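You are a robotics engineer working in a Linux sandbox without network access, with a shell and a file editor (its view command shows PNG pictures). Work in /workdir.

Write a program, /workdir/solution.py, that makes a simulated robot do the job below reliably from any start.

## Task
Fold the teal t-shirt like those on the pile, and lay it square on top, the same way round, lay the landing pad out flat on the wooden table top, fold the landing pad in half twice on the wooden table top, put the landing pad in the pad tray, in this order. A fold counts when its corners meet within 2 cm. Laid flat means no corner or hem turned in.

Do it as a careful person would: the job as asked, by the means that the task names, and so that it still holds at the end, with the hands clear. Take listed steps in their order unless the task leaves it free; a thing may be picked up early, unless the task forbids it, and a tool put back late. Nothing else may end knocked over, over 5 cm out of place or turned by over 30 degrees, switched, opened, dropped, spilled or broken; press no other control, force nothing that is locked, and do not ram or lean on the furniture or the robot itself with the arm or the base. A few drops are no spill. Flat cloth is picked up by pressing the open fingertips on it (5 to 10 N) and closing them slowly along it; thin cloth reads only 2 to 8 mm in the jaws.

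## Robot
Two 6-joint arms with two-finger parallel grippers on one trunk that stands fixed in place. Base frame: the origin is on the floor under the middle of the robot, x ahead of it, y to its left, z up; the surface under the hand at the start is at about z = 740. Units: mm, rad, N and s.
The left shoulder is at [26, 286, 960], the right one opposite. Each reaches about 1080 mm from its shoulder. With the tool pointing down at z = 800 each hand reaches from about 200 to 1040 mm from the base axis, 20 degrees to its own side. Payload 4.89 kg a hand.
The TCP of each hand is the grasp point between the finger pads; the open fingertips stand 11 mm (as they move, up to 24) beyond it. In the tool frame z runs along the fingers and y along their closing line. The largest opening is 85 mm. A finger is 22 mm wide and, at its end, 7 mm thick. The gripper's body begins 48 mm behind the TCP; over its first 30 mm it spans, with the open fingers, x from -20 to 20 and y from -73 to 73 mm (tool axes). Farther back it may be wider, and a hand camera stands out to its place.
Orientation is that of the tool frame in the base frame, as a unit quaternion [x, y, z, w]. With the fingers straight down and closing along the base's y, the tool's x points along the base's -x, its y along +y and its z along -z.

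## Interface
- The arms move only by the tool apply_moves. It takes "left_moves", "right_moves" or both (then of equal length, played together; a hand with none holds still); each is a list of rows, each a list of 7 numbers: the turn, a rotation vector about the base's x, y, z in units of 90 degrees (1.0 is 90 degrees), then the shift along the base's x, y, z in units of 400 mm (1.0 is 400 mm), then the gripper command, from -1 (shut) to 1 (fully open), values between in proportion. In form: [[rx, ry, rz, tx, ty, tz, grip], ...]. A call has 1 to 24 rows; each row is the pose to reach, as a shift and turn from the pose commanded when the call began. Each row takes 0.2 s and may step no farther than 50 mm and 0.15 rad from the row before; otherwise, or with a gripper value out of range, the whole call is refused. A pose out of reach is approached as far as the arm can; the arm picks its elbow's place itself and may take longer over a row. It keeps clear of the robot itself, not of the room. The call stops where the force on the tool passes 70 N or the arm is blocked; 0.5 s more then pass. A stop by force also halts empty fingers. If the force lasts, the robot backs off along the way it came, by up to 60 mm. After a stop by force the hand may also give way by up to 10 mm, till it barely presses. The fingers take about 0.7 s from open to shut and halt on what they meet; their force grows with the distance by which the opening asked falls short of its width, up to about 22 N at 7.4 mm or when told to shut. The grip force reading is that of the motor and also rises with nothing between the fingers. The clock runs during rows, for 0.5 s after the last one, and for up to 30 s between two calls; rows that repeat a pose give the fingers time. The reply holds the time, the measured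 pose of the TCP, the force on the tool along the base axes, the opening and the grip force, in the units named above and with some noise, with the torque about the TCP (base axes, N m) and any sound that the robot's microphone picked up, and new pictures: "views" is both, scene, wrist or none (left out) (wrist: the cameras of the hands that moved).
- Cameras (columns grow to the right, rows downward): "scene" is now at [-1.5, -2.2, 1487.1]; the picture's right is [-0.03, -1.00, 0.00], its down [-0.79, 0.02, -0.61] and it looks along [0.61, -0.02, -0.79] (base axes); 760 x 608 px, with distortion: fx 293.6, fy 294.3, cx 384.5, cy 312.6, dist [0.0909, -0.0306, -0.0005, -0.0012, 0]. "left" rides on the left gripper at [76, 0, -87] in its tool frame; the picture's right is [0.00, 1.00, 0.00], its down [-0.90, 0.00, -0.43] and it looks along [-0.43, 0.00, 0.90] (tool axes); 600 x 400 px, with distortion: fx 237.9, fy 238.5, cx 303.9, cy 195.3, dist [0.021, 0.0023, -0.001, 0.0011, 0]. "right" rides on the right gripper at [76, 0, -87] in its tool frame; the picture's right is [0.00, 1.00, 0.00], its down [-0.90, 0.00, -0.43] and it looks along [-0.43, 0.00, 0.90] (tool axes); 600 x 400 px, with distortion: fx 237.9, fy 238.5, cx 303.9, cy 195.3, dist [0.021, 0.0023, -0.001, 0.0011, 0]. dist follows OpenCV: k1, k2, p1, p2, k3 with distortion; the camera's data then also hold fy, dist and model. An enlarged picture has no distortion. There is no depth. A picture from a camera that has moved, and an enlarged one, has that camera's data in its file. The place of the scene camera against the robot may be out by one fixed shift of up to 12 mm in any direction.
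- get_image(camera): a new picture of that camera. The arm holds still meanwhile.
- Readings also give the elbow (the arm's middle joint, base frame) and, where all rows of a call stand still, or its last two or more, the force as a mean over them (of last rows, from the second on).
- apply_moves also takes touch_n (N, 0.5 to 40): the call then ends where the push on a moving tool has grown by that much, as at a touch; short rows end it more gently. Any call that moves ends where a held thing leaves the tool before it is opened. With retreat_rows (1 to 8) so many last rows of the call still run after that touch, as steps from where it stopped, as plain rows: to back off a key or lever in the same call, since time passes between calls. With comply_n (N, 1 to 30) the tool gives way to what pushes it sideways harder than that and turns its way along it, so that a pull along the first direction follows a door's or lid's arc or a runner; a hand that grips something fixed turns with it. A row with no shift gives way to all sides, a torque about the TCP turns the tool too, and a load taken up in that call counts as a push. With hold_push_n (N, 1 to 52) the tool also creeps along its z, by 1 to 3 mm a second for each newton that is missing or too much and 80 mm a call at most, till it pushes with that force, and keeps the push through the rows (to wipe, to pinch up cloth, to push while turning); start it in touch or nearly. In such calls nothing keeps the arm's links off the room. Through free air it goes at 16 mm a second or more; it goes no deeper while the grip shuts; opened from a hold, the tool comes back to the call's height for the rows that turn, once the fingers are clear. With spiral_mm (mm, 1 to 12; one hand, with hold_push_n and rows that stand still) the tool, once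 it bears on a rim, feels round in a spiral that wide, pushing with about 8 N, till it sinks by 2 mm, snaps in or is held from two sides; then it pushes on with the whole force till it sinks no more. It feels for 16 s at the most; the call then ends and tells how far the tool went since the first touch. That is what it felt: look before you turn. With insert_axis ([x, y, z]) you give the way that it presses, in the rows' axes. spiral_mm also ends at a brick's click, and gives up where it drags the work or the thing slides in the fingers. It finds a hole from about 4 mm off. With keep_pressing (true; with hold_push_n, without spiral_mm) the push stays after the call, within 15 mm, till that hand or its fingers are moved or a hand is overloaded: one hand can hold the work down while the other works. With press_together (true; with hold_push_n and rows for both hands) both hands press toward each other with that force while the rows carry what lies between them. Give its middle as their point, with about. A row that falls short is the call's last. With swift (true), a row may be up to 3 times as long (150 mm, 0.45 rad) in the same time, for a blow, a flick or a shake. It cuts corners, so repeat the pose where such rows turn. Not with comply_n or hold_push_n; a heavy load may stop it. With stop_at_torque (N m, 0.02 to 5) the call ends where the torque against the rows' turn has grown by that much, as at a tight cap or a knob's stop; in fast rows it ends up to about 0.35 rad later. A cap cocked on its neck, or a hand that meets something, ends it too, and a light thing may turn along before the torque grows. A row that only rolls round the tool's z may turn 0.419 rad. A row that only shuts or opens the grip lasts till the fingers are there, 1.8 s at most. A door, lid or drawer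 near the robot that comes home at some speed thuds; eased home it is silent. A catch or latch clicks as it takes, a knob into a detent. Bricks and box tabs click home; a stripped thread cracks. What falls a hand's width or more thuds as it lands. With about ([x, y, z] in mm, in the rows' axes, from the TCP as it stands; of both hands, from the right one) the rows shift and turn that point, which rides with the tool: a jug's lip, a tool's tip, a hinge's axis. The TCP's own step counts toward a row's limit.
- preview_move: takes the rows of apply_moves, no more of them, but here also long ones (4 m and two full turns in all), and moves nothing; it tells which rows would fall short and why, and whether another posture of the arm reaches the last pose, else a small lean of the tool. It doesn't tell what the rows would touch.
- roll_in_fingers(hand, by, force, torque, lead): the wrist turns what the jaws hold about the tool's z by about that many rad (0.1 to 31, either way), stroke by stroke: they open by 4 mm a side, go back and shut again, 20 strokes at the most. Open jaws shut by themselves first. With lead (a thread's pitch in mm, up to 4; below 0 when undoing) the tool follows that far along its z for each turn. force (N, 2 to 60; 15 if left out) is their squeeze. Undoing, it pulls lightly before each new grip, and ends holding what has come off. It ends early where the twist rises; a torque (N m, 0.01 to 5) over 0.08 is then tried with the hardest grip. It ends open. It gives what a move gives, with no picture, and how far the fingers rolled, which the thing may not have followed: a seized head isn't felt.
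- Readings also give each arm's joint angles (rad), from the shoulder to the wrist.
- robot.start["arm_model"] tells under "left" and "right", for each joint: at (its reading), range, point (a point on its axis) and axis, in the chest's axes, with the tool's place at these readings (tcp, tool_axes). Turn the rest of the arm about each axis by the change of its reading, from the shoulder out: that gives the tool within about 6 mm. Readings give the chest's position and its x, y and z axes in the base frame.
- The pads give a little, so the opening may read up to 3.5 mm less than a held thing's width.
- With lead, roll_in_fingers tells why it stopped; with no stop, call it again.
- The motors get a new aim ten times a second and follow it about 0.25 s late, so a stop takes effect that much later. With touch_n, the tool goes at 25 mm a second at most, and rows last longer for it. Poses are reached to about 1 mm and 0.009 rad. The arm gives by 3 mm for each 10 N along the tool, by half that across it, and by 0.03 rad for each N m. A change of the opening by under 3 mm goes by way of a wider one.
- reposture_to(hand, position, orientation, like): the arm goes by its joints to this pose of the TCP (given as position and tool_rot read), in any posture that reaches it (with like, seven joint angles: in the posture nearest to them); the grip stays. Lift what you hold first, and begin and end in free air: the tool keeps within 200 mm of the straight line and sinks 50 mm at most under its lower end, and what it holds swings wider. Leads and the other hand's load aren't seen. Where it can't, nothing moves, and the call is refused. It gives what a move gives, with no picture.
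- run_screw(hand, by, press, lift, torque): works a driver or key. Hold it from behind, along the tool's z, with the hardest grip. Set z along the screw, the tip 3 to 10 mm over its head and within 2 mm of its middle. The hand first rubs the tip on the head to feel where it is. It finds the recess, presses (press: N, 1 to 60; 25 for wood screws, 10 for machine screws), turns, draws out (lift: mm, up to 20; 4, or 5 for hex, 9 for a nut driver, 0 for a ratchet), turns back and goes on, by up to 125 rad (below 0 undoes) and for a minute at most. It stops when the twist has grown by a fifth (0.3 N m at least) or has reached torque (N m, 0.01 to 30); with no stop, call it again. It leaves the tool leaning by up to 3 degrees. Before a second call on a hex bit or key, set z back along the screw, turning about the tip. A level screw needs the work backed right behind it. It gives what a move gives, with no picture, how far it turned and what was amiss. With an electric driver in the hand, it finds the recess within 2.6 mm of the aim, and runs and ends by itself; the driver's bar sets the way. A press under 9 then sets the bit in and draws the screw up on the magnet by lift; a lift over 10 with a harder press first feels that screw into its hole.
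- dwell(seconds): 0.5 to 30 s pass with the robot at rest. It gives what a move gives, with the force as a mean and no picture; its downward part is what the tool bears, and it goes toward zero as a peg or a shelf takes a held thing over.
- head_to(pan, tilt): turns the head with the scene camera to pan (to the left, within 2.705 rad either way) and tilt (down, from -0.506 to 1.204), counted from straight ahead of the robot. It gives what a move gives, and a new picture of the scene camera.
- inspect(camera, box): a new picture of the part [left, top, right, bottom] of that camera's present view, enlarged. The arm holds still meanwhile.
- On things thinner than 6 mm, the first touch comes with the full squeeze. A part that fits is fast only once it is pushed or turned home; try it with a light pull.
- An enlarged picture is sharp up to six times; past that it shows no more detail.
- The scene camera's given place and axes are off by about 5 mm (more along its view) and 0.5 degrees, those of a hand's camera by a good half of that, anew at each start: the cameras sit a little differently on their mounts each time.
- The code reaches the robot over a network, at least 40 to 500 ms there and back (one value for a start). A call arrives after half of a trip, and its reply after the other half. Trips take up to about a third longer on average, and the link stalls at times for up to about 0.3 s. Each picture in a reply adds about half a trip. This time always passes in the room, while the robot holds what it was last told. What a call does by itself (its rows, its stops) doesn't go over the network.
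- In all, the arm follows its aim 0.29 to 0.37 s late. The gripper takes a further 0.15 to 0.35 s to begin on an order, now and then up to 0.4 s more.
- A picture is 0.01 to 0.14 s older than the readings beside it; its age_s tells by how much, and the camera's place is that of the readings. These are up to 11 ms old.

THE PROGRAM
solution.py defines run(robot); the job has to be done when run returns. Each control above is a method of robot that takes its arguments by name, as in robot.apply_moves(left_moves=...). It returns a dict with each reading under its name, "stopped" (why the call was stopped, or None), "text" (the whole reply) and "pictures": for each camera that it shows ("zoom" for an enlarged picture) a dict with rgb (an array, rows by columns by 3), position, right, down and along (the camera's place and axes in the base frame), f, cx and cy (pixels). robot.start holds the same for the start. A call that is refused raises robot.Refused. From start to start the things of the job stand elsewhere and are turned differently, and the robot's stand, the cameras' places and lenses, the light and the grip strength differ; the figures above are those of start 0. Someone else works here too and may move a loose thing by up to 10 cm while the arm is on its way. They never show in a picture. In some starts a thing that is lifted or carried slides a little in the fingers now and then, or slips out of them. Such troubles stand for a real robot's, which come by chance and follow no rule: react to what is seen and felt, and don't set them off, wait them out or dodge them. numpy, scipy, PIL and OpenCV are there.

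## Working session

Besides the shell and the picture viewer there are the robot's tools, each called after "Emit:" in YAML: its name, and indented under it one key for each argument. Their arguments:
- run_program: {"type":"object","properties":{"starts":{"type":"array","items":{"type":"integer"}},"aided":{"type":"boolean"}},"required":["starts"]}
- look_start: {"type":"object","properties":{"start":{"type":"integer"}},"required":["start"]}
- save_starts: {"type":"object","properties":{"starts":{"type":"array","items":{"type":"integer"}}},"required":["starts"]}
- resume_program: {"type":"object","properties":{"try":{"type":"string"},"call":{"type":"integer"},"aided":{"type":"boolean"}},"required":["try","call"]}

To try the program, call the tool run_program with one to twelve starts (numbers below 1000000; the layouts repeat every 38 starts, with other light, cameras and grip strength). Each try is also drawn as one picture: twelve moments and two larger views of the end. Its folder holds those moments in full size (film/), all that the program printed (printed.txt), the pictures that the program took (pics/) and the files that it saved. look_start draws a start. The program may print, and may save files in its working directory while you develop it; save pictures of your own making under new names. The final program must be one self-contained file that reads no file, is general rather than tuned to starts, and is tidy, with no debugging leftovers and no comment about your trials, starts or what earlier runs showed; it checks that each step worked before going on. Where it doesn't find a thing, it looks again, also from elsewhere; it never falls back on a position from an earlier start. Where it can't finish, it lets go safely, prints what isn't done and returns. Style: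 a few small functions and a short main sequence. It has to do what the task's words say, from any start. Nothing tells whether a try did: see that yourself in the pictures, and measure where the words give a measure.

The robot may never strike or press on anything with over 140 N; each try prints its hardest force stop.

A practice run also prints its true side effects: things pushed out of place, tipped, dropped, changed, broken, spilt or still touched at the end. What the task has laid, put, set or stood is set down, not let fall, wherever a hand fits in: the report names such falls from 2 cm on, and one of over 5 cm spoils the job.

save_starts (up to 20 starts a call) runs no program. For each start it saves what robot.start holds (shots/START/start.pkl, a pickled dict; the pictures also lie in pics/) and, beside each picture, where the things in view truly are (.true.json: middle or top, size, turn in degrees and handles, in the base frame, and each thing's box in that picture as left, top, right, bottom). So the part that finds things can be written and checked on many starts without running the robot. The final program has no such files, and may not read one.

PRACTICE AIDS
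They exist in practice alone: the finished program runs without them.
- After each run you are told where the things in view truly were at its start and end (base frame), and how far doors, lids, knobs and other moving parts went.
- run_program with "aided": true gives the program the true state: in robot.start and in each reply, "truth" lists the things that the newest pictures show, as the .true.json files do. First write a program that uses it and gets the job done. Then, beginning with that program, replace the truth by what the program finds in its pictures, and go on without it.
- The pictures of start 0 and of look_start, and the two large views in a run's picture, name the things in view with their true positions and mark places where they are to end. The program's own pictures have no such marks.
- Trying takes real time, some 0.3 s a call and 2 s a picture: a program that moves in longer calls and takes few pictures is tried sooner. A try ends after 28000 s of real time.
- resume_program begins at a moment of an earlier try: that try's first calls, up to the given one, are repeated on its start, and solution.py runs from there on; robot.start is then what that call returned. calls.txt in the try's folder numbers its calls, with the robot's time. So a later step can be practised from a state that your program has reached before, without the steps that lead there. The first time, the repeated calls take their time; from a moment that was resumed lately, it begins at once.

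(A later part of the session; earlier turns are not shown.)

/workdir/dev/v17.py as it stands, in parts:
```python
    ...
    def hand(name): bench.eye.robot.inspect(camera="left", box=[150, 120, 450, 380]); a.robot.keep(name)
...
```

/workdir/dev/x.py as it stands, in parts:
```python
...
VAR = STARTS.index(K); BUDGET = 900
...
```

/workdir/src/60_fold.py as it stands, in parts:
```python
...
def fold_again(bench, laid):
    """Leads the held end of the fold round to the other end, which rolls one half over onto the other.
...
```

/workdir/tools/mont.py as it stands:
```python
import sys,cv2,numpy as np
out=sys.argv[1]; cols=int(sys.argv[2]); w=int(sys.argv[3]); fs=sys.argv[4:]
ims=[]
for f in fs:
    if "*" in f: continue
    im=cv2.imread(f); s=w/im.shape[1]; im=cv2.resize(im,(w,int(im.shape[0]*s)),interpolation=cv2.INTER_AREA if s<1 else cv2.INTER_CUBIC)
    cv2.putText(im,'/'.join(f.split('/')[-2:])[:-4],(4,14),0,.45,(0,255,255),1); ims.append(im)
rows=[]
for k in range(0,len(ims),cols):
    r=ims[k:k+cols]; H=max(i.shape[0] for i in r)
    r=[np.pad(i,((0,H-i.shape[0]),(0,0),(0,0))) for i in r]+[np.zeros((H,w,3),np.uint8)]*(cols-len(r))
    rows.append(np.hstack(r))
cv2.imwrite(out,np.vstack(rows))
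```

```bash
cd /workdir; cat > tools/brief.sh <<'E'
#!/bin/sh
cd /workdir; for d in runs/$1_*; do printf "%s: " ${d#*start}; grep -E "^(STEP |VAR|Gave|   ! .*limit)" $d/log.txt | sed -E "s/^STEP //; s/ t=[0-9]+ \[[-0-9,]*\] [-0-9.]* size \[[0-9,]*\]//; s/ ok$//; s/^   !.*/FORCE/; s/^(hang_out|draw_out|shake_out|lay_flat).* open ([0-9.]+)/\1 \2/; s/^hang_out/H/; s/^draw_out/D/; s/^shake_out/SHAKE/; s/^lay_flat/flat/; s/^fold_once pairs/f1/; s/^fold_again up/f2/; s/^even_corners up/ev/; s/^put_in_tray up/TRAY/; s/^corner_spread (apart [0-9]+).*/\1/; s/ top ([0-9]+) open [0-9.]+/ z\1/; s/\],\[/ /g; s/\[\[/(/; s/\]\]/)/; s/ max / /; s/FAIL (the |a )?(.{1,14}).*/!\2/" | tr '\n' ';'; echo; done; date
E
chmod +x tools/brief.sh; tools/brief.sh 070
```

```text
104: D 0.72;H 0.67 !there is no ro;H 0.68 !there is no ro;H 0.94;H 1.00;flat 1.00;f1 [8,1] [8,7] 11 z27;f2 (-15,1 -7,-6 -25,-3) 25 z52;ev (-15,1 -7,-6 -10,-13) 18 z51;TRAY (-9,5 -3,4 -4,-6) 13 z35;apart 14;
114: H 1.00;flat 1.00;f1 [15,1] [10,6] 15 z26;f2 (-15,-1 -11,0 -29,-3) 29 z43;ev (-14,0 -10,1 -12,-14) 19 z42;TRAY (-1,-1 3,4 3,-10) 13 z34;apart 3;SHAKE 0.35;D 0.41;H 0.82;H 1.00;flat 1.00;f1 [-16,-9] [-11,-8] 19 z26;f2 (-10,4 -10,10 -28,4) 28 z29;ev (-10,4 -10,10 -28,4) 28 z29;TRAY (-3,2 -13,7 -23,5) 23 z29;apart 22;VAR the corners do not meet in the tray;
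117: H 1.00;flat 1.00;f1 [14,1] [8,3] 14 z24;f2 (-16,5 -7,-4 -27,-3) 27 z36;ev (-16,4 5,-11 -8,-16) 26 z34;TRAY (-1,8 14,-5 5,-11) 20 z41;apart 12;SHAKE 0.32;D 0.38;H 0.68;H 0.74 !pad's corners ;H 0.99;H 1.00;H 1.00;H 1.00;H 1.00;flat 1.00 !pad does not l;H 1.00;H 1.00;H 0.99;H 1.00;H 0.15 !budget;flat 0.15 !budget;Gave up budget;
140: H 1.00;flat 1.00;f1 [12,0] [8,6] 12 z24;f2 (-13,0 -7,-7 -24,-9) 26 z33;ev (-13,0 -6,-7 -19,-12) 22 z32;TRAY (-3,2 5,-1 -8,-3) 13 z33;apart 3;SHAKE 0.31;D 0.40;H 0.53;H 0.54 !pad's corners ;H 0.53 !cloth slipped ;H 0.46;H 0.49;D 0.51;H 0.97;H 0.94;H 0.95;flat 0.97 !pad does not l;H 0.94;H 0.94;H 0.96;H 0.88 !budget;flat 0.88 !budget;Gave up budget;
77: D 0.81;H 0.99;H 1.00;H 1.00;H 1.00;flat 1.00;f1 [13,5] [20,5] 21 z24;f2 (-21,7 -5,-2 -28,5) 29 z38;ev (-22,6 -4,-2 -24,2) 25 z35;TRAY (-16,7 0,5 -13,9) 19 z35;apart 18;
78: H 1.00;flat 1.00;f1 [14,3] [9,4] 15 z26;f2 (-14,1 -11,2 -27,3) 28 z44;ev (-14,1 -11,2 -16,-6) 18 z43;TRAY (-4,2 -2,5 -4,-6) 11 z35;apart 3;SHAKE 0.29;D 0.35;H 0.35 !pad's corners ;H 0.36 !pad's corners ;H 0.36 !pad's corners ;H 0.36 !pad's corners ;D 0.42;H 0.70;H 0.77 !cloth slipped ;H 0.79;H 0.80;H 0.76;H 0.89;H 1.00;flat 1.00 !pad does not l;H 0.82 !budget;flat 0.82 !budget;Gave up budget;
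80: H 1.00;flat 1.00;f1 [14,2] [10,6] 15 z25;f2 (-13,-2 -7,-4 -27,-4) 27 z36;ev (-14,-2 -7,-4 -18,-11) 22 z35;TRAY (-11,2 -9,1 -14,-9) 17 z37;apart 3;SHAKE 0.34;D 0.45;H 0.46 !pad's corners ;H 0.77;H 0.84;H 1.00;flat 1.00;f1 [-362,31] [-369,12] 21 z23;f2 (10,-12 27,-12 -5,4) 35 z27;ev (10,-12 27,-12 -5,4) 35 z27;TRAY (9,-7 22,-5 -4,-1) 27 z32;apart 28;VAR the corners do not meet in the tray;
83: H 0.99 !pad's corners ;H 0.99 !pad's corners ;H 1.00;flat 1.00;f1 [11,0] [11,1] 12 z26;f2 (-14,3 -13,7 -31,4) 31 z40;ev (-14,3 -12,7 -15,-6) 17 z39;TRAY (-16,3 -16,8 -16,-7) 18 z36;apart 3;SHAKE 0.34;D 0.38;H 0.34 !cloth slipped ;H 0.46;FORCE;D 0.56;H 0.61;H 0.65;H 0.85;H 1.00;H 0.95;flat 0.95 !pad does not l;H 0.97;H 0.16 !budget;flat 0.16 !budget;Gave up budget;
84: H 1.00 !pad's corners ;H 1.00 !pad's corners ;H 1.00;flat 1.00;f1 [11,0] [9,6] 12 z25;f2 (-18,2 -8,-5 -27,-2) 27 z56;ev (-18,1 -7,-4 -22,-5) 23 z53;TRAY (-17,9 2,9 3,19) 23 z35;apart 26;VAR the corners do not meet in the tray;SHAKE 0.36;D 0.41;H 0.44 !pad's corners ;H 0.71;H 0.96;H 1.00;flat 1.00;f1 [-357,0] [-363,-2] 38 z23;f2 (1,1 26,17 -11,32) 51 z31;ev (1,1 26,17 -11,32) 51 z31;TRAY (-4,9 20,45 -7,32) 58 z36;apart 63;VAR the corners do not meet in the tray;
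89: H 1.00;flat 1.00;f1 [12,1] [8,4] 12 z25;f2 (-10,-2 4,-3 -25,-1) 29 z36;ev (-11,-1 3,-4 -10,-13) 17 z36;TRAY (-11,3 -2,3 -11,-10) 16 z39;apart 3;SHAKE 0.35;D 0.49;H 0.46 !pinch missed t;H 0.63;H 0.61;H 0.95;H 1.00;H 1.00;H 1.00;flat 1.00 !pad does not l;H 1.00;H 1.00;H 1.00;H 1.00;flat 1.00 !budget;Gave up budget;
91: D 0.83;H 1.00;H 1.00;flat 1.00;f1 [8,12] [8,7] 15 z25;f2 (-10,-6 -13,5 -29,11) 31 z36;ev (-10,-6 -13,5 -11,-1) 14 z38;TRAY (-5,-5 -11,9 -1,2) 15 z38;apart 18;
98: H 1.00 !pad's corners ;H 1.00;flat 1.00;f1 [16,1] [10,3] 16 z25;f2 (-13,0 -12,0 -30,-2) 30 z29;ev (-13,0 -12,0 -11,-17) 21 z26;TRAY (3,1 7,9 12,-8) 17 z33;apart 15;SHAKE 0.37;D 0.46;H 0.99;H 1.00;H 1.00;flat 1.00;f1 [-20,-40] [-7,-32] 45 z25;f2 (-15,6 -12,46 -42,10) 51 z26;ev (-12,5 -12,46 -42,10) 51 z26;TRAY (3,1 -22,9 -39,16) 45 z32;apart 47;VAR the corners do not meet in the tray;
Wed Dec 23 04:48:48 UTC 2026
```

```bash
cd /workdir
cat > tools/tread.py <<'E'
import sys,glob,re,json,numpy as np
for d in sorted(glob.glob(f'runs/{sys.argv[1]}_*')):
    L=open(d+'/log.txt').read().split('\n')
    i=[k for k,l in enumerate(L) if l.startswith('BEGIN even')]
    if not i: continue
    i=i[0]; j=[k for k,l in enumerate(L) if l.startswith('STEP even')][0]
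    m=re.search(r'(\[[-\d,]+\]) ([-\d.]+) size',L[j]); o=np.array(json.loads(m[1])); a=float(m[2]); A=np.array([[np.cos(a),np.sin(a)],[-np.sin(a),np.cos(a)]])
    out=[];last=None
    k0=max(k for k in range(i) if 'TRUE land' in L[k])
    for l in L[k0:j]:
        if 'TRUE land' in l:
            t=eval(l.split('land ')[1]); c=(np.array(t[0])[:,:2]-o)@A.T
            out.append(' '.join('%d,%d'%tuple(np.round(p)) for p in c[[1,2,3,0]])+' h%d z%d'%(t[0][0][2]-740,t[2]-740))
        else:
            m=re.search(r'l \[(-?\d+),(-?\d+),(\d+)\]',l)
            if m and 820<int(m[3])<832: out.append('|')
    print(d.split('start')[1],' '.join(out))
E
python3 tools/tread.py 070; python3 tools/mont.py my/m1.png 4 400 $(for d in runs/070_*; do ls $d/*even_corners.png | head -1; done)
```

```text
104 9,4 -7,5 2,-2 -16,1 h3 z53 | | 9,4 -7,5 2,-2 -1,-10 h8 z51
114 10,3 -5,3 0,4 -18,0 h3 z45 | 9,3 -5,3 0,4 -2,-11 h7 z42
117 7,2 -9,6 0,-3 -21,-1 h1 z38 | 11,0 -5,3 16,-11 3,-16 h4 z34
140 7,4 -7,5 0,-3 -17,-4 h1 z39 | 16,-1 3,0 11,-8 -2,-13 h4 z32
77 4,7 -17,14 -1,6 -24,13 h6 z41 | 15,2 -7,8 9,1 -13,6 h6 z36 | 20,0 -2,5 15,-2 -6,2 h7 z35 |
78 10,1 -4,2 -1,2 -17,4 h1 z46 | 10,1 -4,2 -1,2 -6,-5 h6 z43
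80 9,4 -5,3 1,0 -18,-1 h2 z39 | 20,-2 6,-4 13,-6 2,-14 h5 z35
83 10,-2 -4,0 -3,5 -20,2 h2 z42 | | 10,-2 -4,0 -2,4 -15,-1 h4 z39 | 10,-2 -4,0 -2,4 -6,-9 h5 z39
84 9,4 -10,5 1,-2 -18,2 h1 z59 | 13,2 -5,3 5,-3 -12,-3 h2 z53 | 14,1 -4,2 7,-3 -8,-4 h4 z53
89 9,2 -2,1 12,-2 -17,1 h2 z40 | | 9,2 -2,1 12,-2 -2,-11 h5 z36
91 8,6 -1,0 -5,10 -21,16 h5 z39 | 8,6 -1,0 -5,10 -2,4 h9 z38
98 9,2 -4,3 -3,2 -21,2 h1 z38 | | 9,2 -4,2 -3,2 -2,-15 h6 z26
```

View /workdir/my/m1.png

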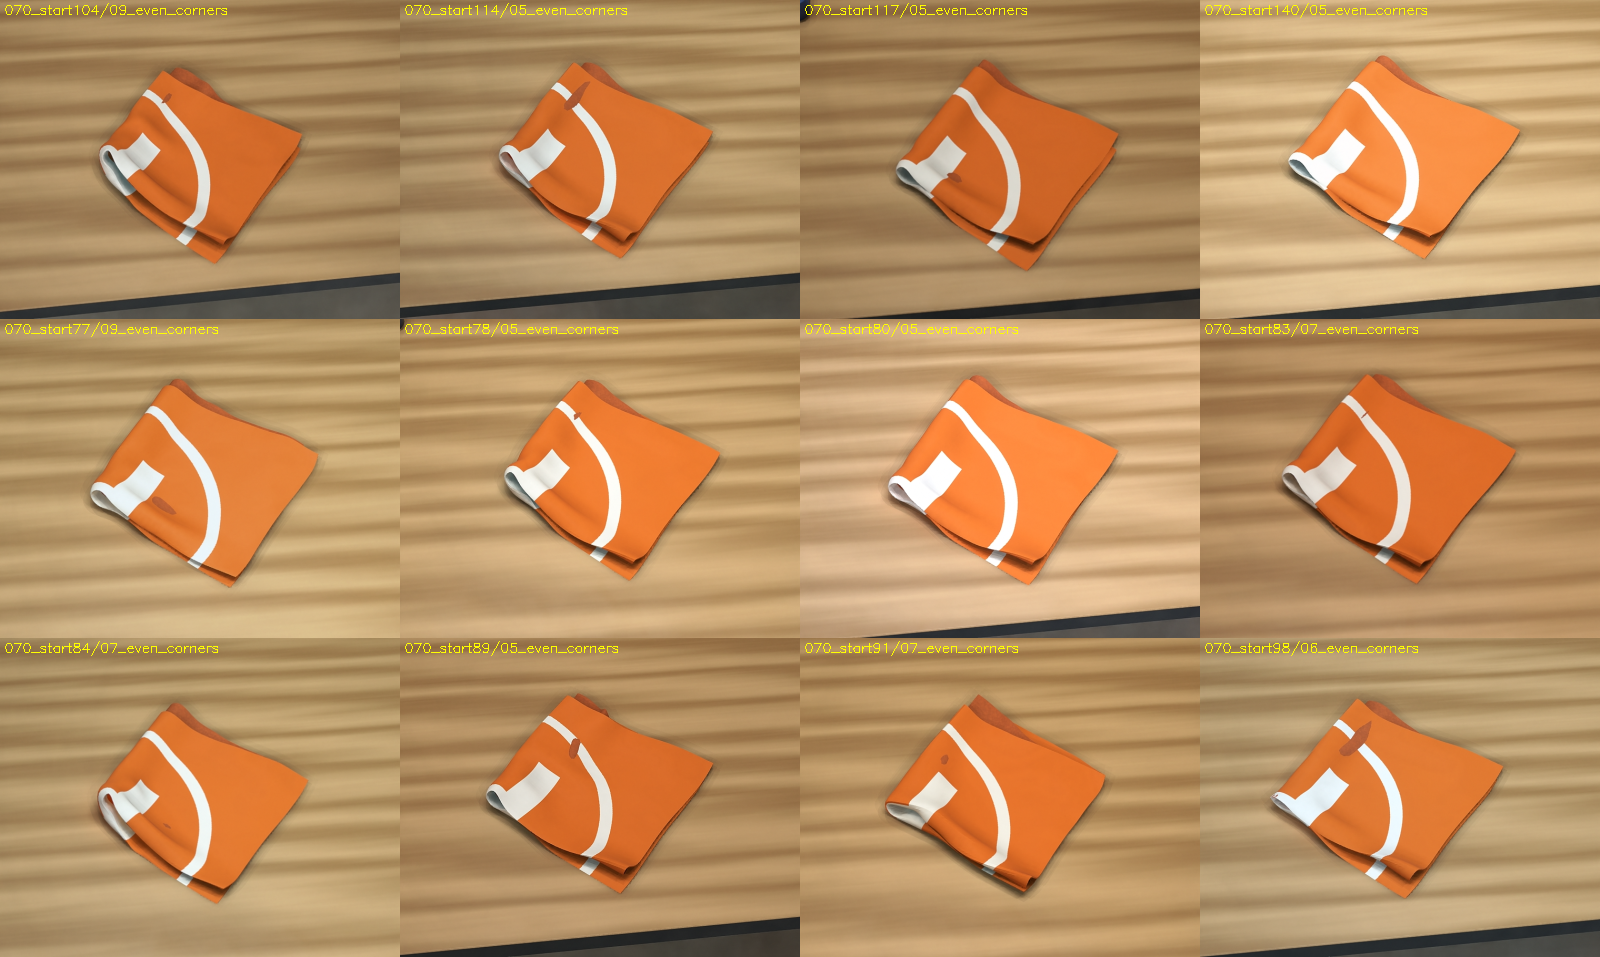

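```bash
cd /workdir; python3 - <<'E'
import cv2,glob,numpy as np
ims=[]
for k in (117,140,77,80,84,83,104,114,78,89,91,98):
    f=sorted(glob.glob(f'runs/070_start{k}/*fold_again.png'))[0]
    im=cv2.imread(f); h,w=im.shape[:2]
    im=cv2.resize(im[int(.13*h):int(.88*h),int(.18*w):int(.82*w)],(420,400),interpolation=cv2.INTER_AREA)
    cv2.putText(im,str(k),(5,22),0,.7,(0,255,255),2); ims.append(im)
cv2.imwrite('my/m1.png',np.vstack([np.hstack(ims[i:i+4]) for i in (0,4,8)]))
E
for k in 140 80 114 78; do echo == $k; awk '/^BEGIN fold_again/,/^STEP fold_again/' runs/070_start$k/log.txt | head -14 | sed -E 's/ r \[.*//; s/w=[0-9]+ //' | cut -c1-120; done
```

```text
== 140
BEGIN fold_again #58
       #60 t=120 l [677,-86,807] F[0,0,0] o2.4 g23
    TRUE land [[[823,6,758],[568,-218,741],[568,-228,742],[803,7,756]],None,801,0.39]
       #61 t=124 l [445,-113,787] F[0,0,0] o2.4 g23
    TRUE land [[[566,-246,741],[568,-218,741],[559,-228,741],[575,-231,742]],None,781,0.29]
       #63 t=126 l [450,-102,785] F[0,1,0] o2.4 g24
    TRUE land [[[559,-242,741],[568,-218,741],[559,-228,741],[569,-228,743]],None,779,0.28]
       #64 t=127 l [450,-102,785] F[0,0,0] o26.5 g0
       #65 t=128 l [435,-90,820] F[0,0,-1] o26.5 g0
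       #66 t=134 l [551,515,1049] F[0,0,0] o0.0 g19
       #67 t=135 l [559,582,1066] F[0,-1,0] o0.0 g19
STEP fold_again t=135 [567,-226] 0.87 size [0,0] up [[-13,0],[-7,-7],[-24,-9]] max 26 top 33 open 0.28 ok
== 80
BEGIN fold_again #59
       #61 t=135 l [620,-119,806] F[0,-1,1] o2.5 g7
    TRUE land [[[762,-22,762],[509,-250,741],[507,-261,743],[742,-22,759]],None,800,0.39]
       #62 t=139 l [386,-145,787] F[0,0,-1] o2.5 g8
    TRUE land [[[508,-276,743],[509,-250,741],[501,-261,743],[519,-260,742]],None,780,0.28]
       #64 t=141 l [384,-132,784] F[1,0,0] o2.5 g7
    TRUE land [[[495,-273,742],[509,-250,741],[501,-261,742],[507,-258,743]],None,779,0.27]
       #65 t=142 l [384,-132,784] F[0,0,-1] o26.1 g0
       #66 t=144 l [369,-119,818] F[0,0,1] o26.1 g0
       #67 t=150 l [543,510,1051] F[0,-1,0] o0.1 g22
       #68 t=151 l [560,582,1063] F[0,1,0] o0.1 g22
STEP fold_again t=151 [506,-259] 0.87 size [0,0] up [[-13,-2],[-7,-4],[-27,-4]] max 27 top 36 open 0.27 ok
BEGIN fold_again #262
       #264 t=549 l [618,-118,806] F[0,0,-1] o3.2 g8
== 114
BEGIN fold_again #58
       #60 t=142 l [617,-87,805] F[0,0,1] o2.7 g17
    TRUE land [[[762,6,764],[509,-220,741],[507,-232,743],[742,6,760]],None,799,0.4]
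       #61 t=146 l [387,-113,787] F[0,1,-1] o2.7 g18
    TRUE land [[[509,-245,745],[509,-221,741],[500,-232,742],[516,-228,744]],None,785,0.28]
       #63 t=149 l [383,-102,785] F[0,0,0] o2.7 g18
    TRUE land [[[493,-244,743],[509,-220,741],[500,-232,742],[502,-228,744]],None,785,0.27]
       #64 t=150 l [383,-102,785] F[0,0,0] o25.4 g0
       #65 t=152 l [368,-90,820] F[1,0,0] o25.4 g0
       #66 t=158 l [542,517,1050] F[0,0,0] o0.0 g32
       #67 t=159 l [561,580,1063] F[0,0,-1] o0.0 g33
STEP fold_again t=159 [505,-230] 0.87 size [0,0] up [[-15,-1],[-11,0],[-29,-3]] max 29 top 43 open 0.28 ok
BEGIN fold_again #217
       #219 t=500 l [618,-88,806] F[0,1,0] o2.8 g9
== 78
BEGIN fold_again #58
       #60 t=148 l [587,-86,808] F[0,0,0] o2.9 g4
    TRUE land [[[730,2,761],[483,-225,741],[480,-234,741],[715,8,758]],None,802,0.39]
       #61 t=153 l [358,-112,785] F[1,-1,0] o2.9 g4
    TRUE land [[[482,-242,745],[483,-225,741],[473,-235,741],[493,-229,745]],None,786,0.27]
       #63 t=155 l [349,-106,785] F[1,1,1] o2.9 g4
    TRUE land [[[463,-244,741],[483,-225,741],[473,-235,741],[475,-232,743]],None,786,0.27]
       #64 t=157 l [349,-106,785] F[-1,0,0] o26.1 g0
       #65 t=159 l [335,-92,820] F[0,0,0] o26.1 g0
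       #66 t=164 l [537,514,1050] F[-1,0,0] o0.0 g24
       #67 t=166 l [560,580,1064] F[0,0,1] o0.0 g24
STEP fold_again t=166 [477,-233] 0.87 size [0,0] up [[-14,1],[-11,2],[-27,3]] max 28 top 44 open 0.27 ok
```

View /workdir/my/m1.png

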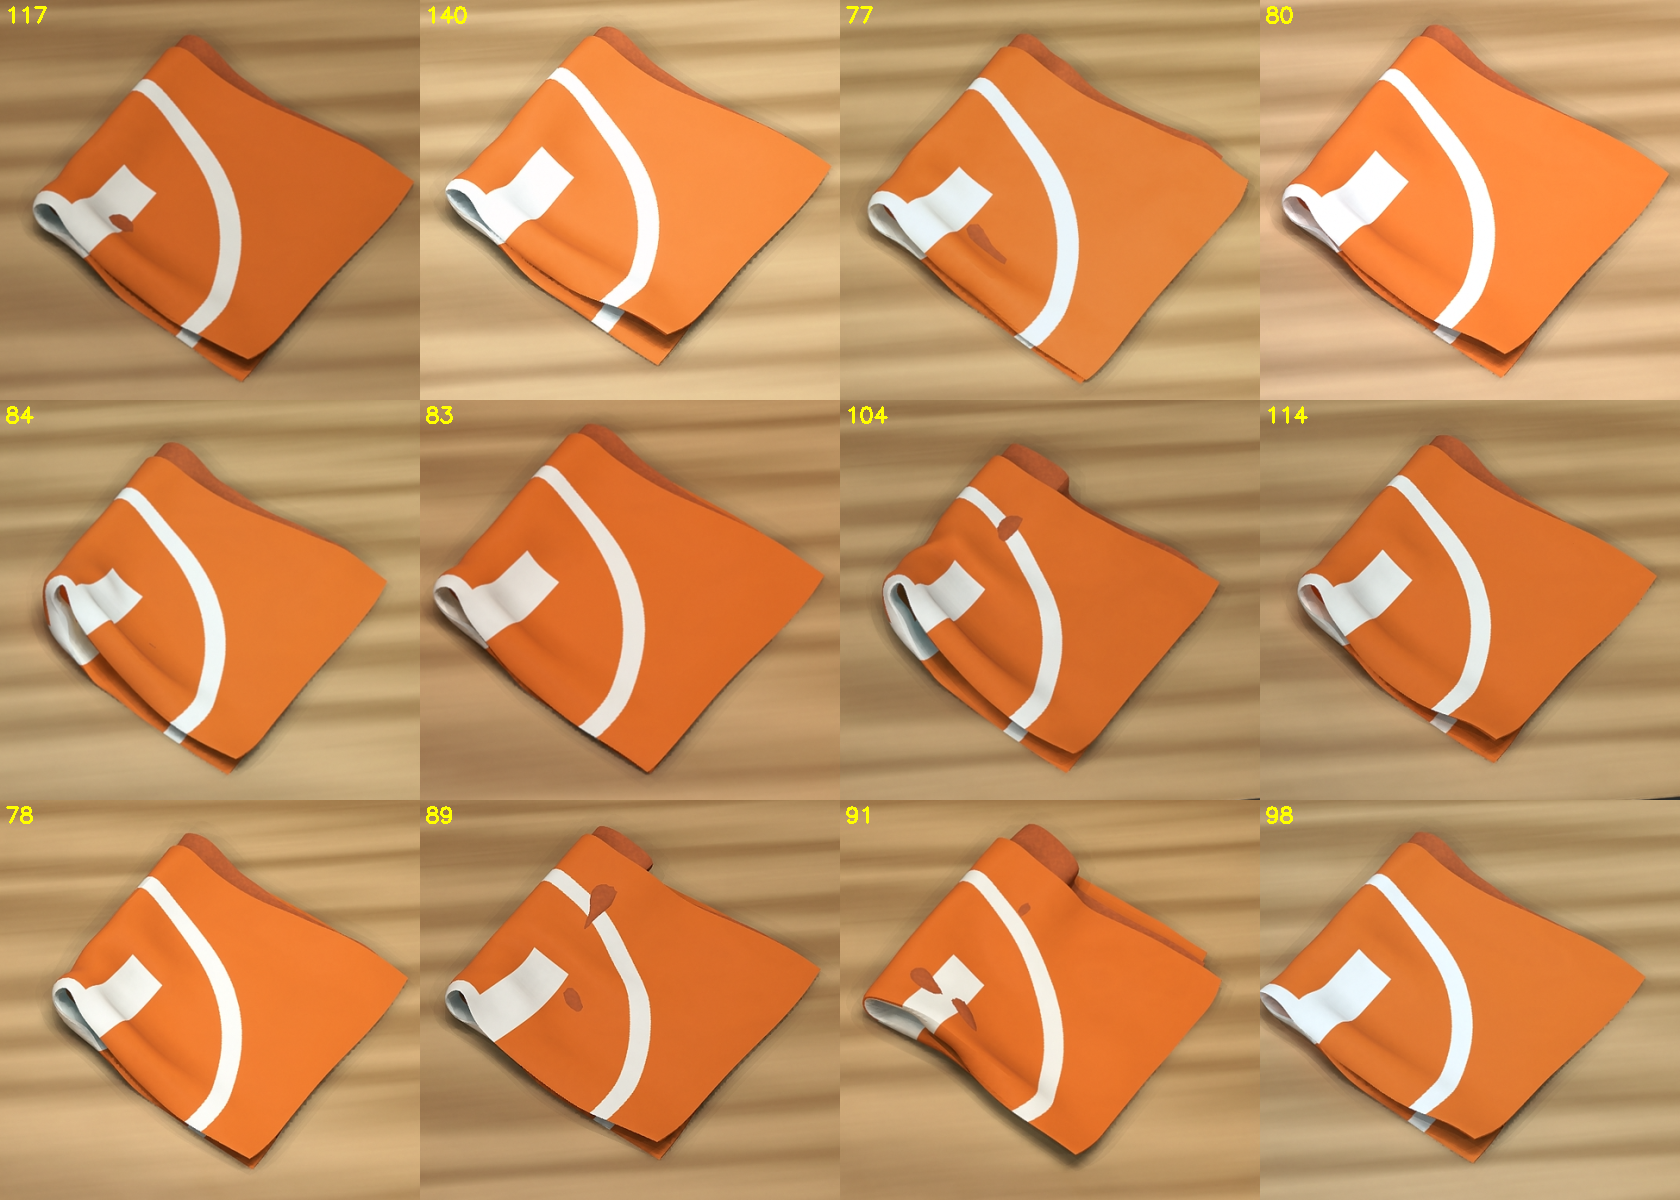

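```bash
cd /workdir; for r in 066 068; do python3 tools/tread.py $r; done; cat dev/quick.py | head -40; cat dev/res.py
```

```text
104 12,-8 -8,5 5,-7 -20,-5 h4 z44 | 11,-9 -6,4 19,-12 1,-15 h3 z37
118 10,-4 -2,0 1,-5 -20,-4 h1 z38 | 10,-4 -2,0 1,-5 0,-20 h4 z29
140 12,-4 -2,0 3,-3 -21,0 h1 z43 | 20,-8 6,-4 15,-6 0,-11 h4 z35
77 13,-8 -5,2 4,-15 -22,-14 h1 z46 | | | 31,-17 12,-8 23,-25 2,-27 h1 z38 | 44,-22 24,-14 37,-31 17,-35 h1 z37
78 13,-5 0,-1 1,8 -19,12 h1 z45 | | 22,-9 8,-6 12,5 -3,6 h4 z39
80 12,0 -3,0 1,1 -18,3 h1 z41 | 17,-2 1,-2 7,0 -3,-6 h5 z36
81 7,-5 -8,5 -5,1 -20,7 h1 z43 | 13,-8 -3,1 1,0 0,-4 h6 z36
83 12,0 -5,4 7,-3 -19,-3 h1 z50 | 15,-1 -2,3 16,-6 0,-11 h6 z37
84 16,-4 0,-1 4,5 -19,6 h1 z44 | | 20,-6 3,-3 11,3 1,-6 h6 z39
89 12,-5 0,-2 4,2 -20,5 h1 z46 | 16,-7 4,-4 9,-1 -4,-5 h5 z37
91 25,12 -6,3 5,-14 -20,-15 h4 z46 | | 26,11 -5,2 19,-18 2,-23 h4 z38
98 14,-2 -2,0 4,1 -18,1 h1 z43 | 15,-2 -1,-1 4,0 -5,-7 h6 z35
104 8,-1 -4,2 11,-2 -20,1 h1 z45 | | 8,-2 -3,1 13,-2 -8,-6 h4 z40 |
114 6,7 -3,-1 6,0 -22,3 h1 z50 | 6,7 -3,-1 6,0 -2,-11 h6 z45
117 3,12 0,-3 4,-5 -21,-1 h1 z38 | 3,12 0,-3 4,-5 -5,-12 h4 z37 | | 3,12 0,-3 2,-4 1,-15 h4 z37
140 7,6 -5,4 2,-4 -17,-4 h2 z42 | 7,6 -5,3 2,-4 -4,-12 h5 z35
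77 4,10 -12,10 1,-2 -22,1 h1 z53 | | 22,-1 6,-3 21,-12 -2,-11 h2 z49
78 8,6 -8,5 1,-3 -19,-3 h2 z56 | 10,4 -7,3 3,-3 -10,-7 h5 z52 | 12,4 -5,3 5,-5 -1,-13 h6 z51
80 7,2 -6,3 -2,-1 -20,-1 h1 z44 | 14,-1 1,-1 6,-4 2,-14 h5 z39
83 6,5 -6,4 -4,2 -21,-1 h1 z40 | 6,5 -6,4 -4,2 -5,-12 h5 z38
84 6,-1 -5,1 -5,1 -23,0 h1 z43 | 6,-1 -5,1 -5,1 -4,-15 h6 z39
89 8,5 -7,6 -6,0 -22,0 h1 z51 | 18,1 2,1 5,-5 -6,-9 h4 z47 | | 18,1 2,1 5,-5 -4,-11 h5 z47
91 6,8 -5,1 -8,6 -22,5 h2 z38 | 10,6 -2,-1 -4,3 -6,-5 h6 z37 | | | 10,6 -2,-1 -4,3 -3,-7 h6 z37
98 7,11 -10,6 -2,-2 -22,0 h1 z49 | | 19,5 3,-2 11,-9 -4,-10 h2 z45

def quick_survey(bench):
    s = bench.arms.robot; s.bench = bench
    bench.eye.error = np.array(ERRS[K])
    bench.arms.park(); bench.eye.turn(0)
    bench.table = hull(np.vstack(bench.eye.look().outlines(["wood"], 0)))
    bench.seen["pile"] = Frame(np.add(s.truth["wooden table top"]["top"][:2], (-160, -405)), 0, (229, 189)).rim()

def run(robot):
    bench = Bench(Spy(robot))
    try:
        quick_survey(bench); dump(bench); trial(bench)
    except Exception as e:
        print("Gave up", traceback.format_exc()[-600:] if not isinstance(e, Failed) else e)

class V:
    hand, d, high, rad, lean, end, out, yaw, drift = "left", 1, 60, 0, -0.5, 180, 0, 0, 0
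    hang, ends, us, insets, pace, low, mid = (0, 0), (-0.6, -0.6), (-5, 1), (17, 17), 20, 24, 15
    def __init__(s, **k): s.__dict__.update(k)

def vswing(P, frame, half, deg, out=None, up=0, lean=None):
    s, turn = SIDE[P.hand], np.radians(deg)
    height = np.interp(turn, (0, 0.35 * max(1, P.high / 60), np.pi - 0.54 * max(1, P.high / 75), np.pi), (11, P.high, P.high, P.low)) + up
    L = np.interp(turn, (0, 0.5), (0.6, P.lean)) if lean is None else lean
    spoke = Frame(frame.at(-P.d * (75 + P.mid * np.sin(turn))), frame.angle + s * (QUARTER - P.d * turn))
    r = np.sqrt(half ** 2 - height ** 2) + P.rad * np.sin(turn) + (P.out * min(1, turn / 2.5) if out is None else out)
    other = HANDS[P.hand == "left"]
    return {P.hand: pose(spoke.at(r), height, spoke.angle - (P.d < 0) * s * np.pi + P.yaw * s * P.d * min(1, turn / 2), L * P.d * s * spoke.axes[1]), other: parked(other)}

def axes_of(P, laid): return np.array([SIDE[P.hand] * laid.axes[1], -P.d * laid.axes[0]])

def meas(bench, P, laid, tag, pic=False):
    bench.eye.look(laid.rim(), 20)
    if pic: bench.arms.robot.keep(tag)
    c = true_corners(bench)[P.order]
    l = (c[:, :2] - c[0, :2]) @ axes_of(P, laid).T
    z = c[:, 2].max() - 740
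    print("STEP m", tag, I(l[1:]), "%.0f" % spread(c), "z%d" % z if z > 6 else "")

_abreast = abreast

def run(robot):
    robot.start.setdefault("pictures", {})
    for h in HANDS: robot.start["pictures"].setdefault(h, {"rgb": np.zeros((400, 600, 3))})
    bench = Bench(Spy(robot)); bench.arms.robot.bench = bench
    bench.eye.error = np.array(ERRS[K])
    try:
        bench.arms.park(); bench.eye.turn(0)
        bench.table = hull(np.vstack(bench.eye.look().outlines(["wood"], 0)))
        resumed(bench)
    except Exception as e:
        print("Gave up", traceback.format_exc()[-600:] if not isinstance(e, Failed) else e)
```

```bash
cd /workdir; cat > tools/tow3.py <<'E'
import sys,glob,re,json,numpy as np
def sp(c): return np.linalg.norm(c[:,None]-c,axis=2).max()
for d in sorted(glob.glob(f'runs/{sys.argv[1]}_*')):
    L=open(d+'/log.txt').read().split('\n')
    i=[k for k,l in enumerate(L) if l.startswith('BEGIN put_in')]
    if not i: continue
    i=i[0]; j=[k for k,l in enumerate(L) if l.startswith('STEP put_in')][0]
    k0=max(k for k in range(i) if 'TRUE land' in L[k]); out=[]; hand=None
    for l in L[k0:j]:
        m=re.search(r'l \[(-?\d+),(-?\d+),(\d+)\] F\S+ o([\d.]+)',l)
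        if m and float(m[4])>1: hand=np.array([int(m[1]),int(m[2])])
        if 'TRUE land' in l:
            t=eval(l.split('land ')[1]); c3=np.array(t[0],float)
            a=0.87 if hand is None else np.arctan2(*(hand-c3[1,:2])[::-1])-0.76
            A=np.array([[np.cos(a),np.sin(a)],[-np.sin(a),np.cos(a)]]); c=(c3[:,:2]-c3[1,:2])@A.T
            out.append(' '.join('%d,%d'%tuple(np.round(p)) for p in c[[2,3,0]])+' =%.0f'%sp(c3)+(' z%d'%(t[2]-740) if not out else ''))
    print(d.split('start')[1],' | '.join(out))
E
python3 tools/tow3.py 070;python3 tools/tow3.py 068
```

```text
104 -16,1 -7,-6 -10,-13 =18 z51 | -16,1 -7,-6 -11,-14 =18 | -14,6 -6,1 -9,-6 =15 | -10,5 -3,5 -5,-6 =13
114 -14,0 -10,1 -12,-14 =19 z42 | -16,-1 -11,0 -13,-14 =20 | -15,0 -11,3 -13,-10 =17 | -2,0 2,5 2,-8 =13
117 -16,3 5,-11 -8,-16 =26 z34 | -16,7 4,-7 -9,-9 =25 | -2,9 14,-3 3,-9 =20
140 -13,0 -6,-7 -19,-12 =22 z32 | -14,0 -6,-8 -20,-10 =22 | -13,1 -6,-2 -19,-5 =20 | -12,0 -6,-4 -19,-5 =20 | -2,3 5,1 -8,-2 =13 | -3,3 5,0 -8,-3 =13
77 -22,5 -5,-2 -25,2 =26 z35 | -21,8 -5,-1 -24,5 =25 | -19,9 -5,4 -22,12 =26 | -16,7 0,5 -14,10 =19
78 -14,1 -11,2 -16,-6 =18 z43 | -15,2 -12,3 -18,-4 =19 | -5,2 -3,5 -4,-6 =11
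80 -14,-2 -7,-4 -18,-11 =22 z35 | -14,0 -8,-2 -19,-8 =21 | -14,0 -8,-2 -19,-8 =21 | -10,0 -9,0 -13,-11 =17
83 -14,3 -12,7 -15,-6 =17 z39 | -14,2 -13,6 -17,-5 =18 | -14,3 -13,7 -17,-4 =18 | -15,4 -16,9 -16,-6 =18
84 -18,1 -7,-4 -22,-5 =23 z53 | -17,1 -8,-3 -23,-3 =23 | -18,4 -6,1 -18,2 =18 | -17,5 -5,3 -16,4 =18 | -17,6 0,9 -1,19 =22
89 -11,-1 3,-4 -10,-13 =17 z36 | -11,0 3,-2 -10,-11 =16 | -12,2 2,-2 -12,-9 =16 | -11,1 2,-1 -12,-9 =16 | -11,3 -2,3 -11,-10 =16
91 -10,-6 -13,5 -11,-1 =14 z38 | -10,-6 -14,4 -12,-2 =15 | -10,-7 -15,5 -12,1 =16 | -4,-6 -11,8 -1,3 =16 | -5,-5 -12,8 -1,2 =15
98 -13,0 -12,0 -11,-17 =21 z26 | -13,1 -11,1 -7,-15 =18 | -12,0 -9,6 -6,-10 =16 | 3,2 6,9 12,-7 =18
104 -12,3 4,0 -17,-4 =21 z40 | -12,4 4,0 -19,-1 =22 | -11,7 4,4 -18,5 =22 | -11,8 5,6 -18,6 =23 | -2,8 14,5 -2,0 =17
114 -9,-8 -1,-7 -9,-18 =20 z45 | -9,-7 -1,-5 -10,-13 =17 | -5,-2 -2,0 -7,-10 =13
117 -3,-15 -1,-16 -2,-27 =27 z37 | -3,-14 1,-14 8,-25 =27
140 -12,-3 -4,-10 -11,-18 =22 z35 | -12,-3 -4,-9 -10,-19 =22 | -12,-2 -6,-4 -11,-13 =18 | -12,-2 -6,-4 -12,-13 =18 | -14,2 -7,0 -14,-9 =17 | -14,2 -7,0 -14,-8 =17
77 -16,-2 -1,-11 -24,-10 =26 z49 | -16,0 -5,-6 -26,1 =26 | -16,2 -5,0 -26,7 =27 | -15,2 -2,9 -6,11 =15
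78 -17,-1 -7,-9 -13,-17 =22 z51 | -16,1 -6,-5 -13,-11 =18 | -16,5 2,-1 4,-12 =26
80 -13,0 -8,-3 -12,-13 =19 z39 | -13,2 -10,-2 -15,-10 =19 | -13,3 -9,-1 -14,-9 =18 | -2,4 2,2 -1,-8 =13
83 -12,-1 -10,-3 -11,-17 =21 z38 | -12,-1 -10,-3 -11,-16 =20 | -13,1 -9,4 -12,-8 =15 | -11,2 -8,8 -9,-5 =13 | -11,3 -8,9 -9,-5 =14
84 -11,2 -11,2 -10,-14 =18 z39 | -12,3 -12,3 -12,-12 =18 | -11,3 -11,7 -11,-9 =16 | -9,8 -9,13 -10,-3 =16 | 3,5 2,11 4,-5 =16
89 -16,0 -13,-5 -22,-12 =25 z47 | -16,2 -14,2 -24,-2 =24 | -16,3 -15,2 -24,0 =25 | -9,6 -12,9 -14,4 =15 | -9,6 -12,9 -14,3 =15
91 -12,-7 -14,-3 -14,-13 =20 z37 | -12,-4 -17,3 -16,-6 =18 | -12,-3 -17,6 -16,-1 =18 | -10,4 -14,12 -11,7 =19
98 -16,-7 -8,-14 -23,-16 =28 z45 | -17,-8 -9,-8 -25,-7 =26 | -15,-6 -9,0 -25,1 =25 | -15,0 2,5 4,-5 =20 | -13,1 1,4 4,-6 =19
```

```bash
cd /workdir; cat > tools/roll.py <<'E'
import sys,glob,re,json,numpy as np
for d in sorted(glob.glob(f'runs/{sys.argv[1]}_*')):
    L=open(d+'/log.txt').read().split('\n')
    i=[k for k,l in enumerate(L) if l.startswith('BEGIN fold_again')]
    if not i: continue
    i=i[0]; j=[k for k,l in enumerate(L) if l.startswith('STEP fold_again')][0]
    m=re.search(r'(\[[-\d,]+\]) ([-\d.]+) size',L[j]); a=float(m[2]); A=np.array([[np.cos(a),np.sin(a)],[-np.sin(a),np.cos(a)]])
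    k0=max(k for k in range(i) if 'TRUE land' in L[k]); out=[]; c00=np.array(eval(L[k0].split('land ')[1])[0])[:,:2]; o=c00[1]
    k1=max(k for k in range(i) if re.search(r'o[1-4]\.\d g\d+ r .* o[1-4]\.\d g',L[k])); m=re.search(r'l (\S+) F(\S+) .* r (\S+) F(\S+)',L[k1]); l,fl,r,fr=[np.array(eval(x))[:2] for x in m.groups()]
    out.append('len%d hands %d..%d T%.0f'%(((c00[0]-o)@A.T)[0],((r-o)@A.T)[0],((l-o)@A.T)[0],((fr-fl)@A.T)[0]/2))
    for l in L[i:j]:
        m=re.search(r'l \[(-?\d+),(-?\d+),(\d+)\] F\S+ o([\d.]+)',l)
        if m: hand=(np.array([int(m[1]),int(m[2])])-o)@A.T
        if 'TRUE land' in l:
            t=eval(l.split('land ')[1]); c=(np.array(t[0])[:,:2]-o)@A.T
            if abs(c[0,0])<80 and hand[1]<260: out.append('G%d,%d '%tuple(hand)+' '.join('%d,%d'%tuple(np.round(p)) for p in c[[1,2,3,0]])+' z%d'%(t[2]-740))
    print(d.split('start')[1],' | '.join(out[:3]),'| z'+re.search(r'top (\d+)',L[j])[1])
E
python3 tools/roll.py 070; python3 tools/roll.py 068;  python3 tools/roll.py 066
```

```text
104 len375 hands 3..354 T2 | G2,160 0,0 -16,1 5,-19 -12,-18 z58 | G4,173 0,0 -16,1 -7,-6 -25,-3 z53 | z52
114 len381 hands 4..354 T4 | G4,162 1,-1 -14,-1 0,-11 -18,-16 z45 | G10,172 1,0 -14,-1 -9,0 -27,-3 z45 | z43
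117 len383 hands 3..354 T4 | G3,165 2,1 -14,6 3,-13 -19,-13 z41 | G11,172 2,1 -14,5 -5,-4 -26,-2 z38 | z36
140 len382 hands 3..353 T4 | G2,161 1,0 -12,0 -4,-14 -21,-17 z41 | G13,164 1,0 -12,0 -6,-7 -23,-9 z39 | z33
77 len366 hands -7..341 T3 | G-6,161 -11,0 -33,6 2,-17 -22,-12 z44 | G-9,177 -11,0 -33,6 -17,-2 -39,5 z41 | z38
78 len382 hands 5..354 T1 | G5,168 0,0 -14,1 3,-10 -14,-10 z46 | G4,179 0,0 -14,1 -11,2 -27,3 z46 | z44
80 len382 hands 1..356 T3 | G1,162 1,1 -13,0 0,-13 -20,-15 z40 | G10,172 1,1 -13,0 -7,-3 -26,-3 z39 | z36
83 len382 hands 2..351 T2 | G3,164 1,0 -13,2 -1,-8 -17,-13 z44 | G12,177 1,0 -13,2 -11,7 -29,5 z42 | z40
84 len381 hands 3..355 T2 | G3,162 0,0 -18,2 5,-14 -13,-14 z58 | G0,173 0,0 -18,2 -8,-5 -27,-2 z59 | z56
89 len382 hands 4..354 T1 | G5,168 1,1 -10,-1 11,-9 -14,-12 z39 | G6,176 1,1 -10,-1 4,-3 -25,0 z40 | z36
91 len376 hands 6..353 T1 | G8,162 0,0 -9,-6 9,-16 -3,-13 z42 | G0,183 0,0 -10,-6 -13,5 -30,10 z39 | z36
98 len381 hands 1..356 T4 | G0,161 1,1 -11,0 0,-13 -19,-18 z39 | G11,173 1,0 -11,1 -11,0 -28,0 z38 | z29
104 len380 hands 3..352 T1 | G5,166 0,0 -12,3 17,-11 -14,-10 z44 | G0,178 0,0 -12,3 3,-1 -28,2 z45 | z43
114 len381 hands 5..357 T3 | G7,159 1,1 -8,-7 15,-21 -8,-20 z51 | G0,174 1,1 -8,-7 0,-6 -28,-3 z50 | z48
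117 len379 hands 5..355 T2 | G7,152 0,1 -3,-13 11,-24 -8,-25 z42 | G1,165 0,1 -3,-13 1,-15 -24,-11 z38 | z35
140 len380 hands 3..353 T2 | G3,162 0,0 -12,-3 -1,-14 -20,-15 z43 | G4,167 0,0 -12,-2 -4,-10 -24,-10 z42 | z35
77 len380 hands 0..353 T4 | G0,160 1,1 -15,1 5,-18 -19,-16 z53 | G0,167 1,1 -15,1 -2,-11 -25,-8 z53 | z50
78 len380 hands 2..356 T3 | G0,162 0,1 -17,0 2,-14 -18,-15 z60 | G0,170 0,1 -16,1 -7,-7 -27,-7 z56 | z53
80 len383 hands 0..356 T3 | G0,163 0,0 -13,1 0,-11 -18,-13 z43 | G1,172 0,0 -13,1 -8,-3 -26,-3 z44 | z41
83 len383 hands 3..354 T2 | G3,160 1,0 -11,-1 0,-13 -17,-18 z42 | G8,170 1,0 -11,-1 -9,-4 -26,-6 z40 | z39
84 len382 hands 3..355 T3 | G6,164 0,0 -11,2 3,-9 -16,-14 z44 | G6,176 0,0 -11,2 -11,2 -30,1 z43 | z40
89 len382 hands 3..352 T1 | G4,162 0,0 -15,1 -2,-15 -19,-16 z52 | G4,172 0,0 -15,1 -13,-5 -30,-5 z51 | z49
91 len377 hands 6..353 T2 | G6,155 -1,2 -13,-5 5,-20 -8,-23 z42 | G4,174 -1,2 -13,-5 -16,0 -29,-1 z38 | z36
98 len382 hands 4..357 T3 | G2,151 1,0 -15,-6 6,-26 -14,-27 z49 | G2,164 1,0 -16,-6 -8,-13 -28,-12 z49 | z47
104 len378 hands -1..347 T4 | G0,170 -1,2 -20,16 1,-5 -22,-7 z46 | G0,180 -1,2 -20,16 -8,4 -32,4 z45 | z44
118 len380 hands 0..353 T4 | G0,169 0,1 -12,4 0,-8 -22,-9 z41 | G0,178 0,1 -12,4 -9,0 -30,0 z38 | z31
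140 len380 hands -1..349 T4 | G0,167 -1,2 -16,6 -1,-9 -23,-10 z44 | G2,175 -1,2 -16,6 -6,-3 -29,-3 z43 | z40
77 len376 hands -5..347 T3 | G-4,169 -1,3 -19,13 -4,-8 -30,-8 z45 | G-7,172 -1,3 -19,13 -10,-4 -36,-4 z46 | z40
78 len381 hands 4..352 T1 | G4,172 -1,0 -14,4 6,-6 -14,-6 z46 | G5,182 -1,0 -14,4 -4,4 -24,6 z45 | z42
80 len380 hands 1..353 T2 | G2,167 0,1 -15,1 4,-11 -17,-10 z45 | G2,176 0,1 -15,1 -7,-3 -27,0 z44 | z38
81 len374 hands 1..350 T2 | G1,169 -1,0 -17,11 2,-8 -11,-6 z48 | G1,179 -2,1 -17,11 -8,0 -22,4 z44 | z42
83 len382 hands 2..351 T3 | G2,164 0,0 -17,4 5,-12 -19,-13 z51 | G0,174 0,0 -17,4 -5,-3 -31,-3 z50 | z42
84 len379 hands 0..349 T2 | G0,170 -1,1 -18,5 0,-5 -24,-7 z46 | G1,179 -1,1 -18,5 -7,2 -31,2 z45 | z44
89 len379 hands 0..351 T2 | G3,172 -1,2 -13,5 5,-6 -18,-6 z46 | G3,181 -1,2 -13,5 -4,3 -27,3 z45 | z42
91 len363 hands -16..334 T5 | G-19,148 1,2 -31,-7 -17,-28 -41,-30 z46 | G-17,153 1,2 -31,-7 -20,-24 -44,-25 z46 | z44
98 len379 hands -1..353 T3 | G-1,167 -1,1 -17,3 1,-9 -21,-12 z45 | G0,175 -1,1 -17,3 -7,-1 -29,-1 z43 | z39
```

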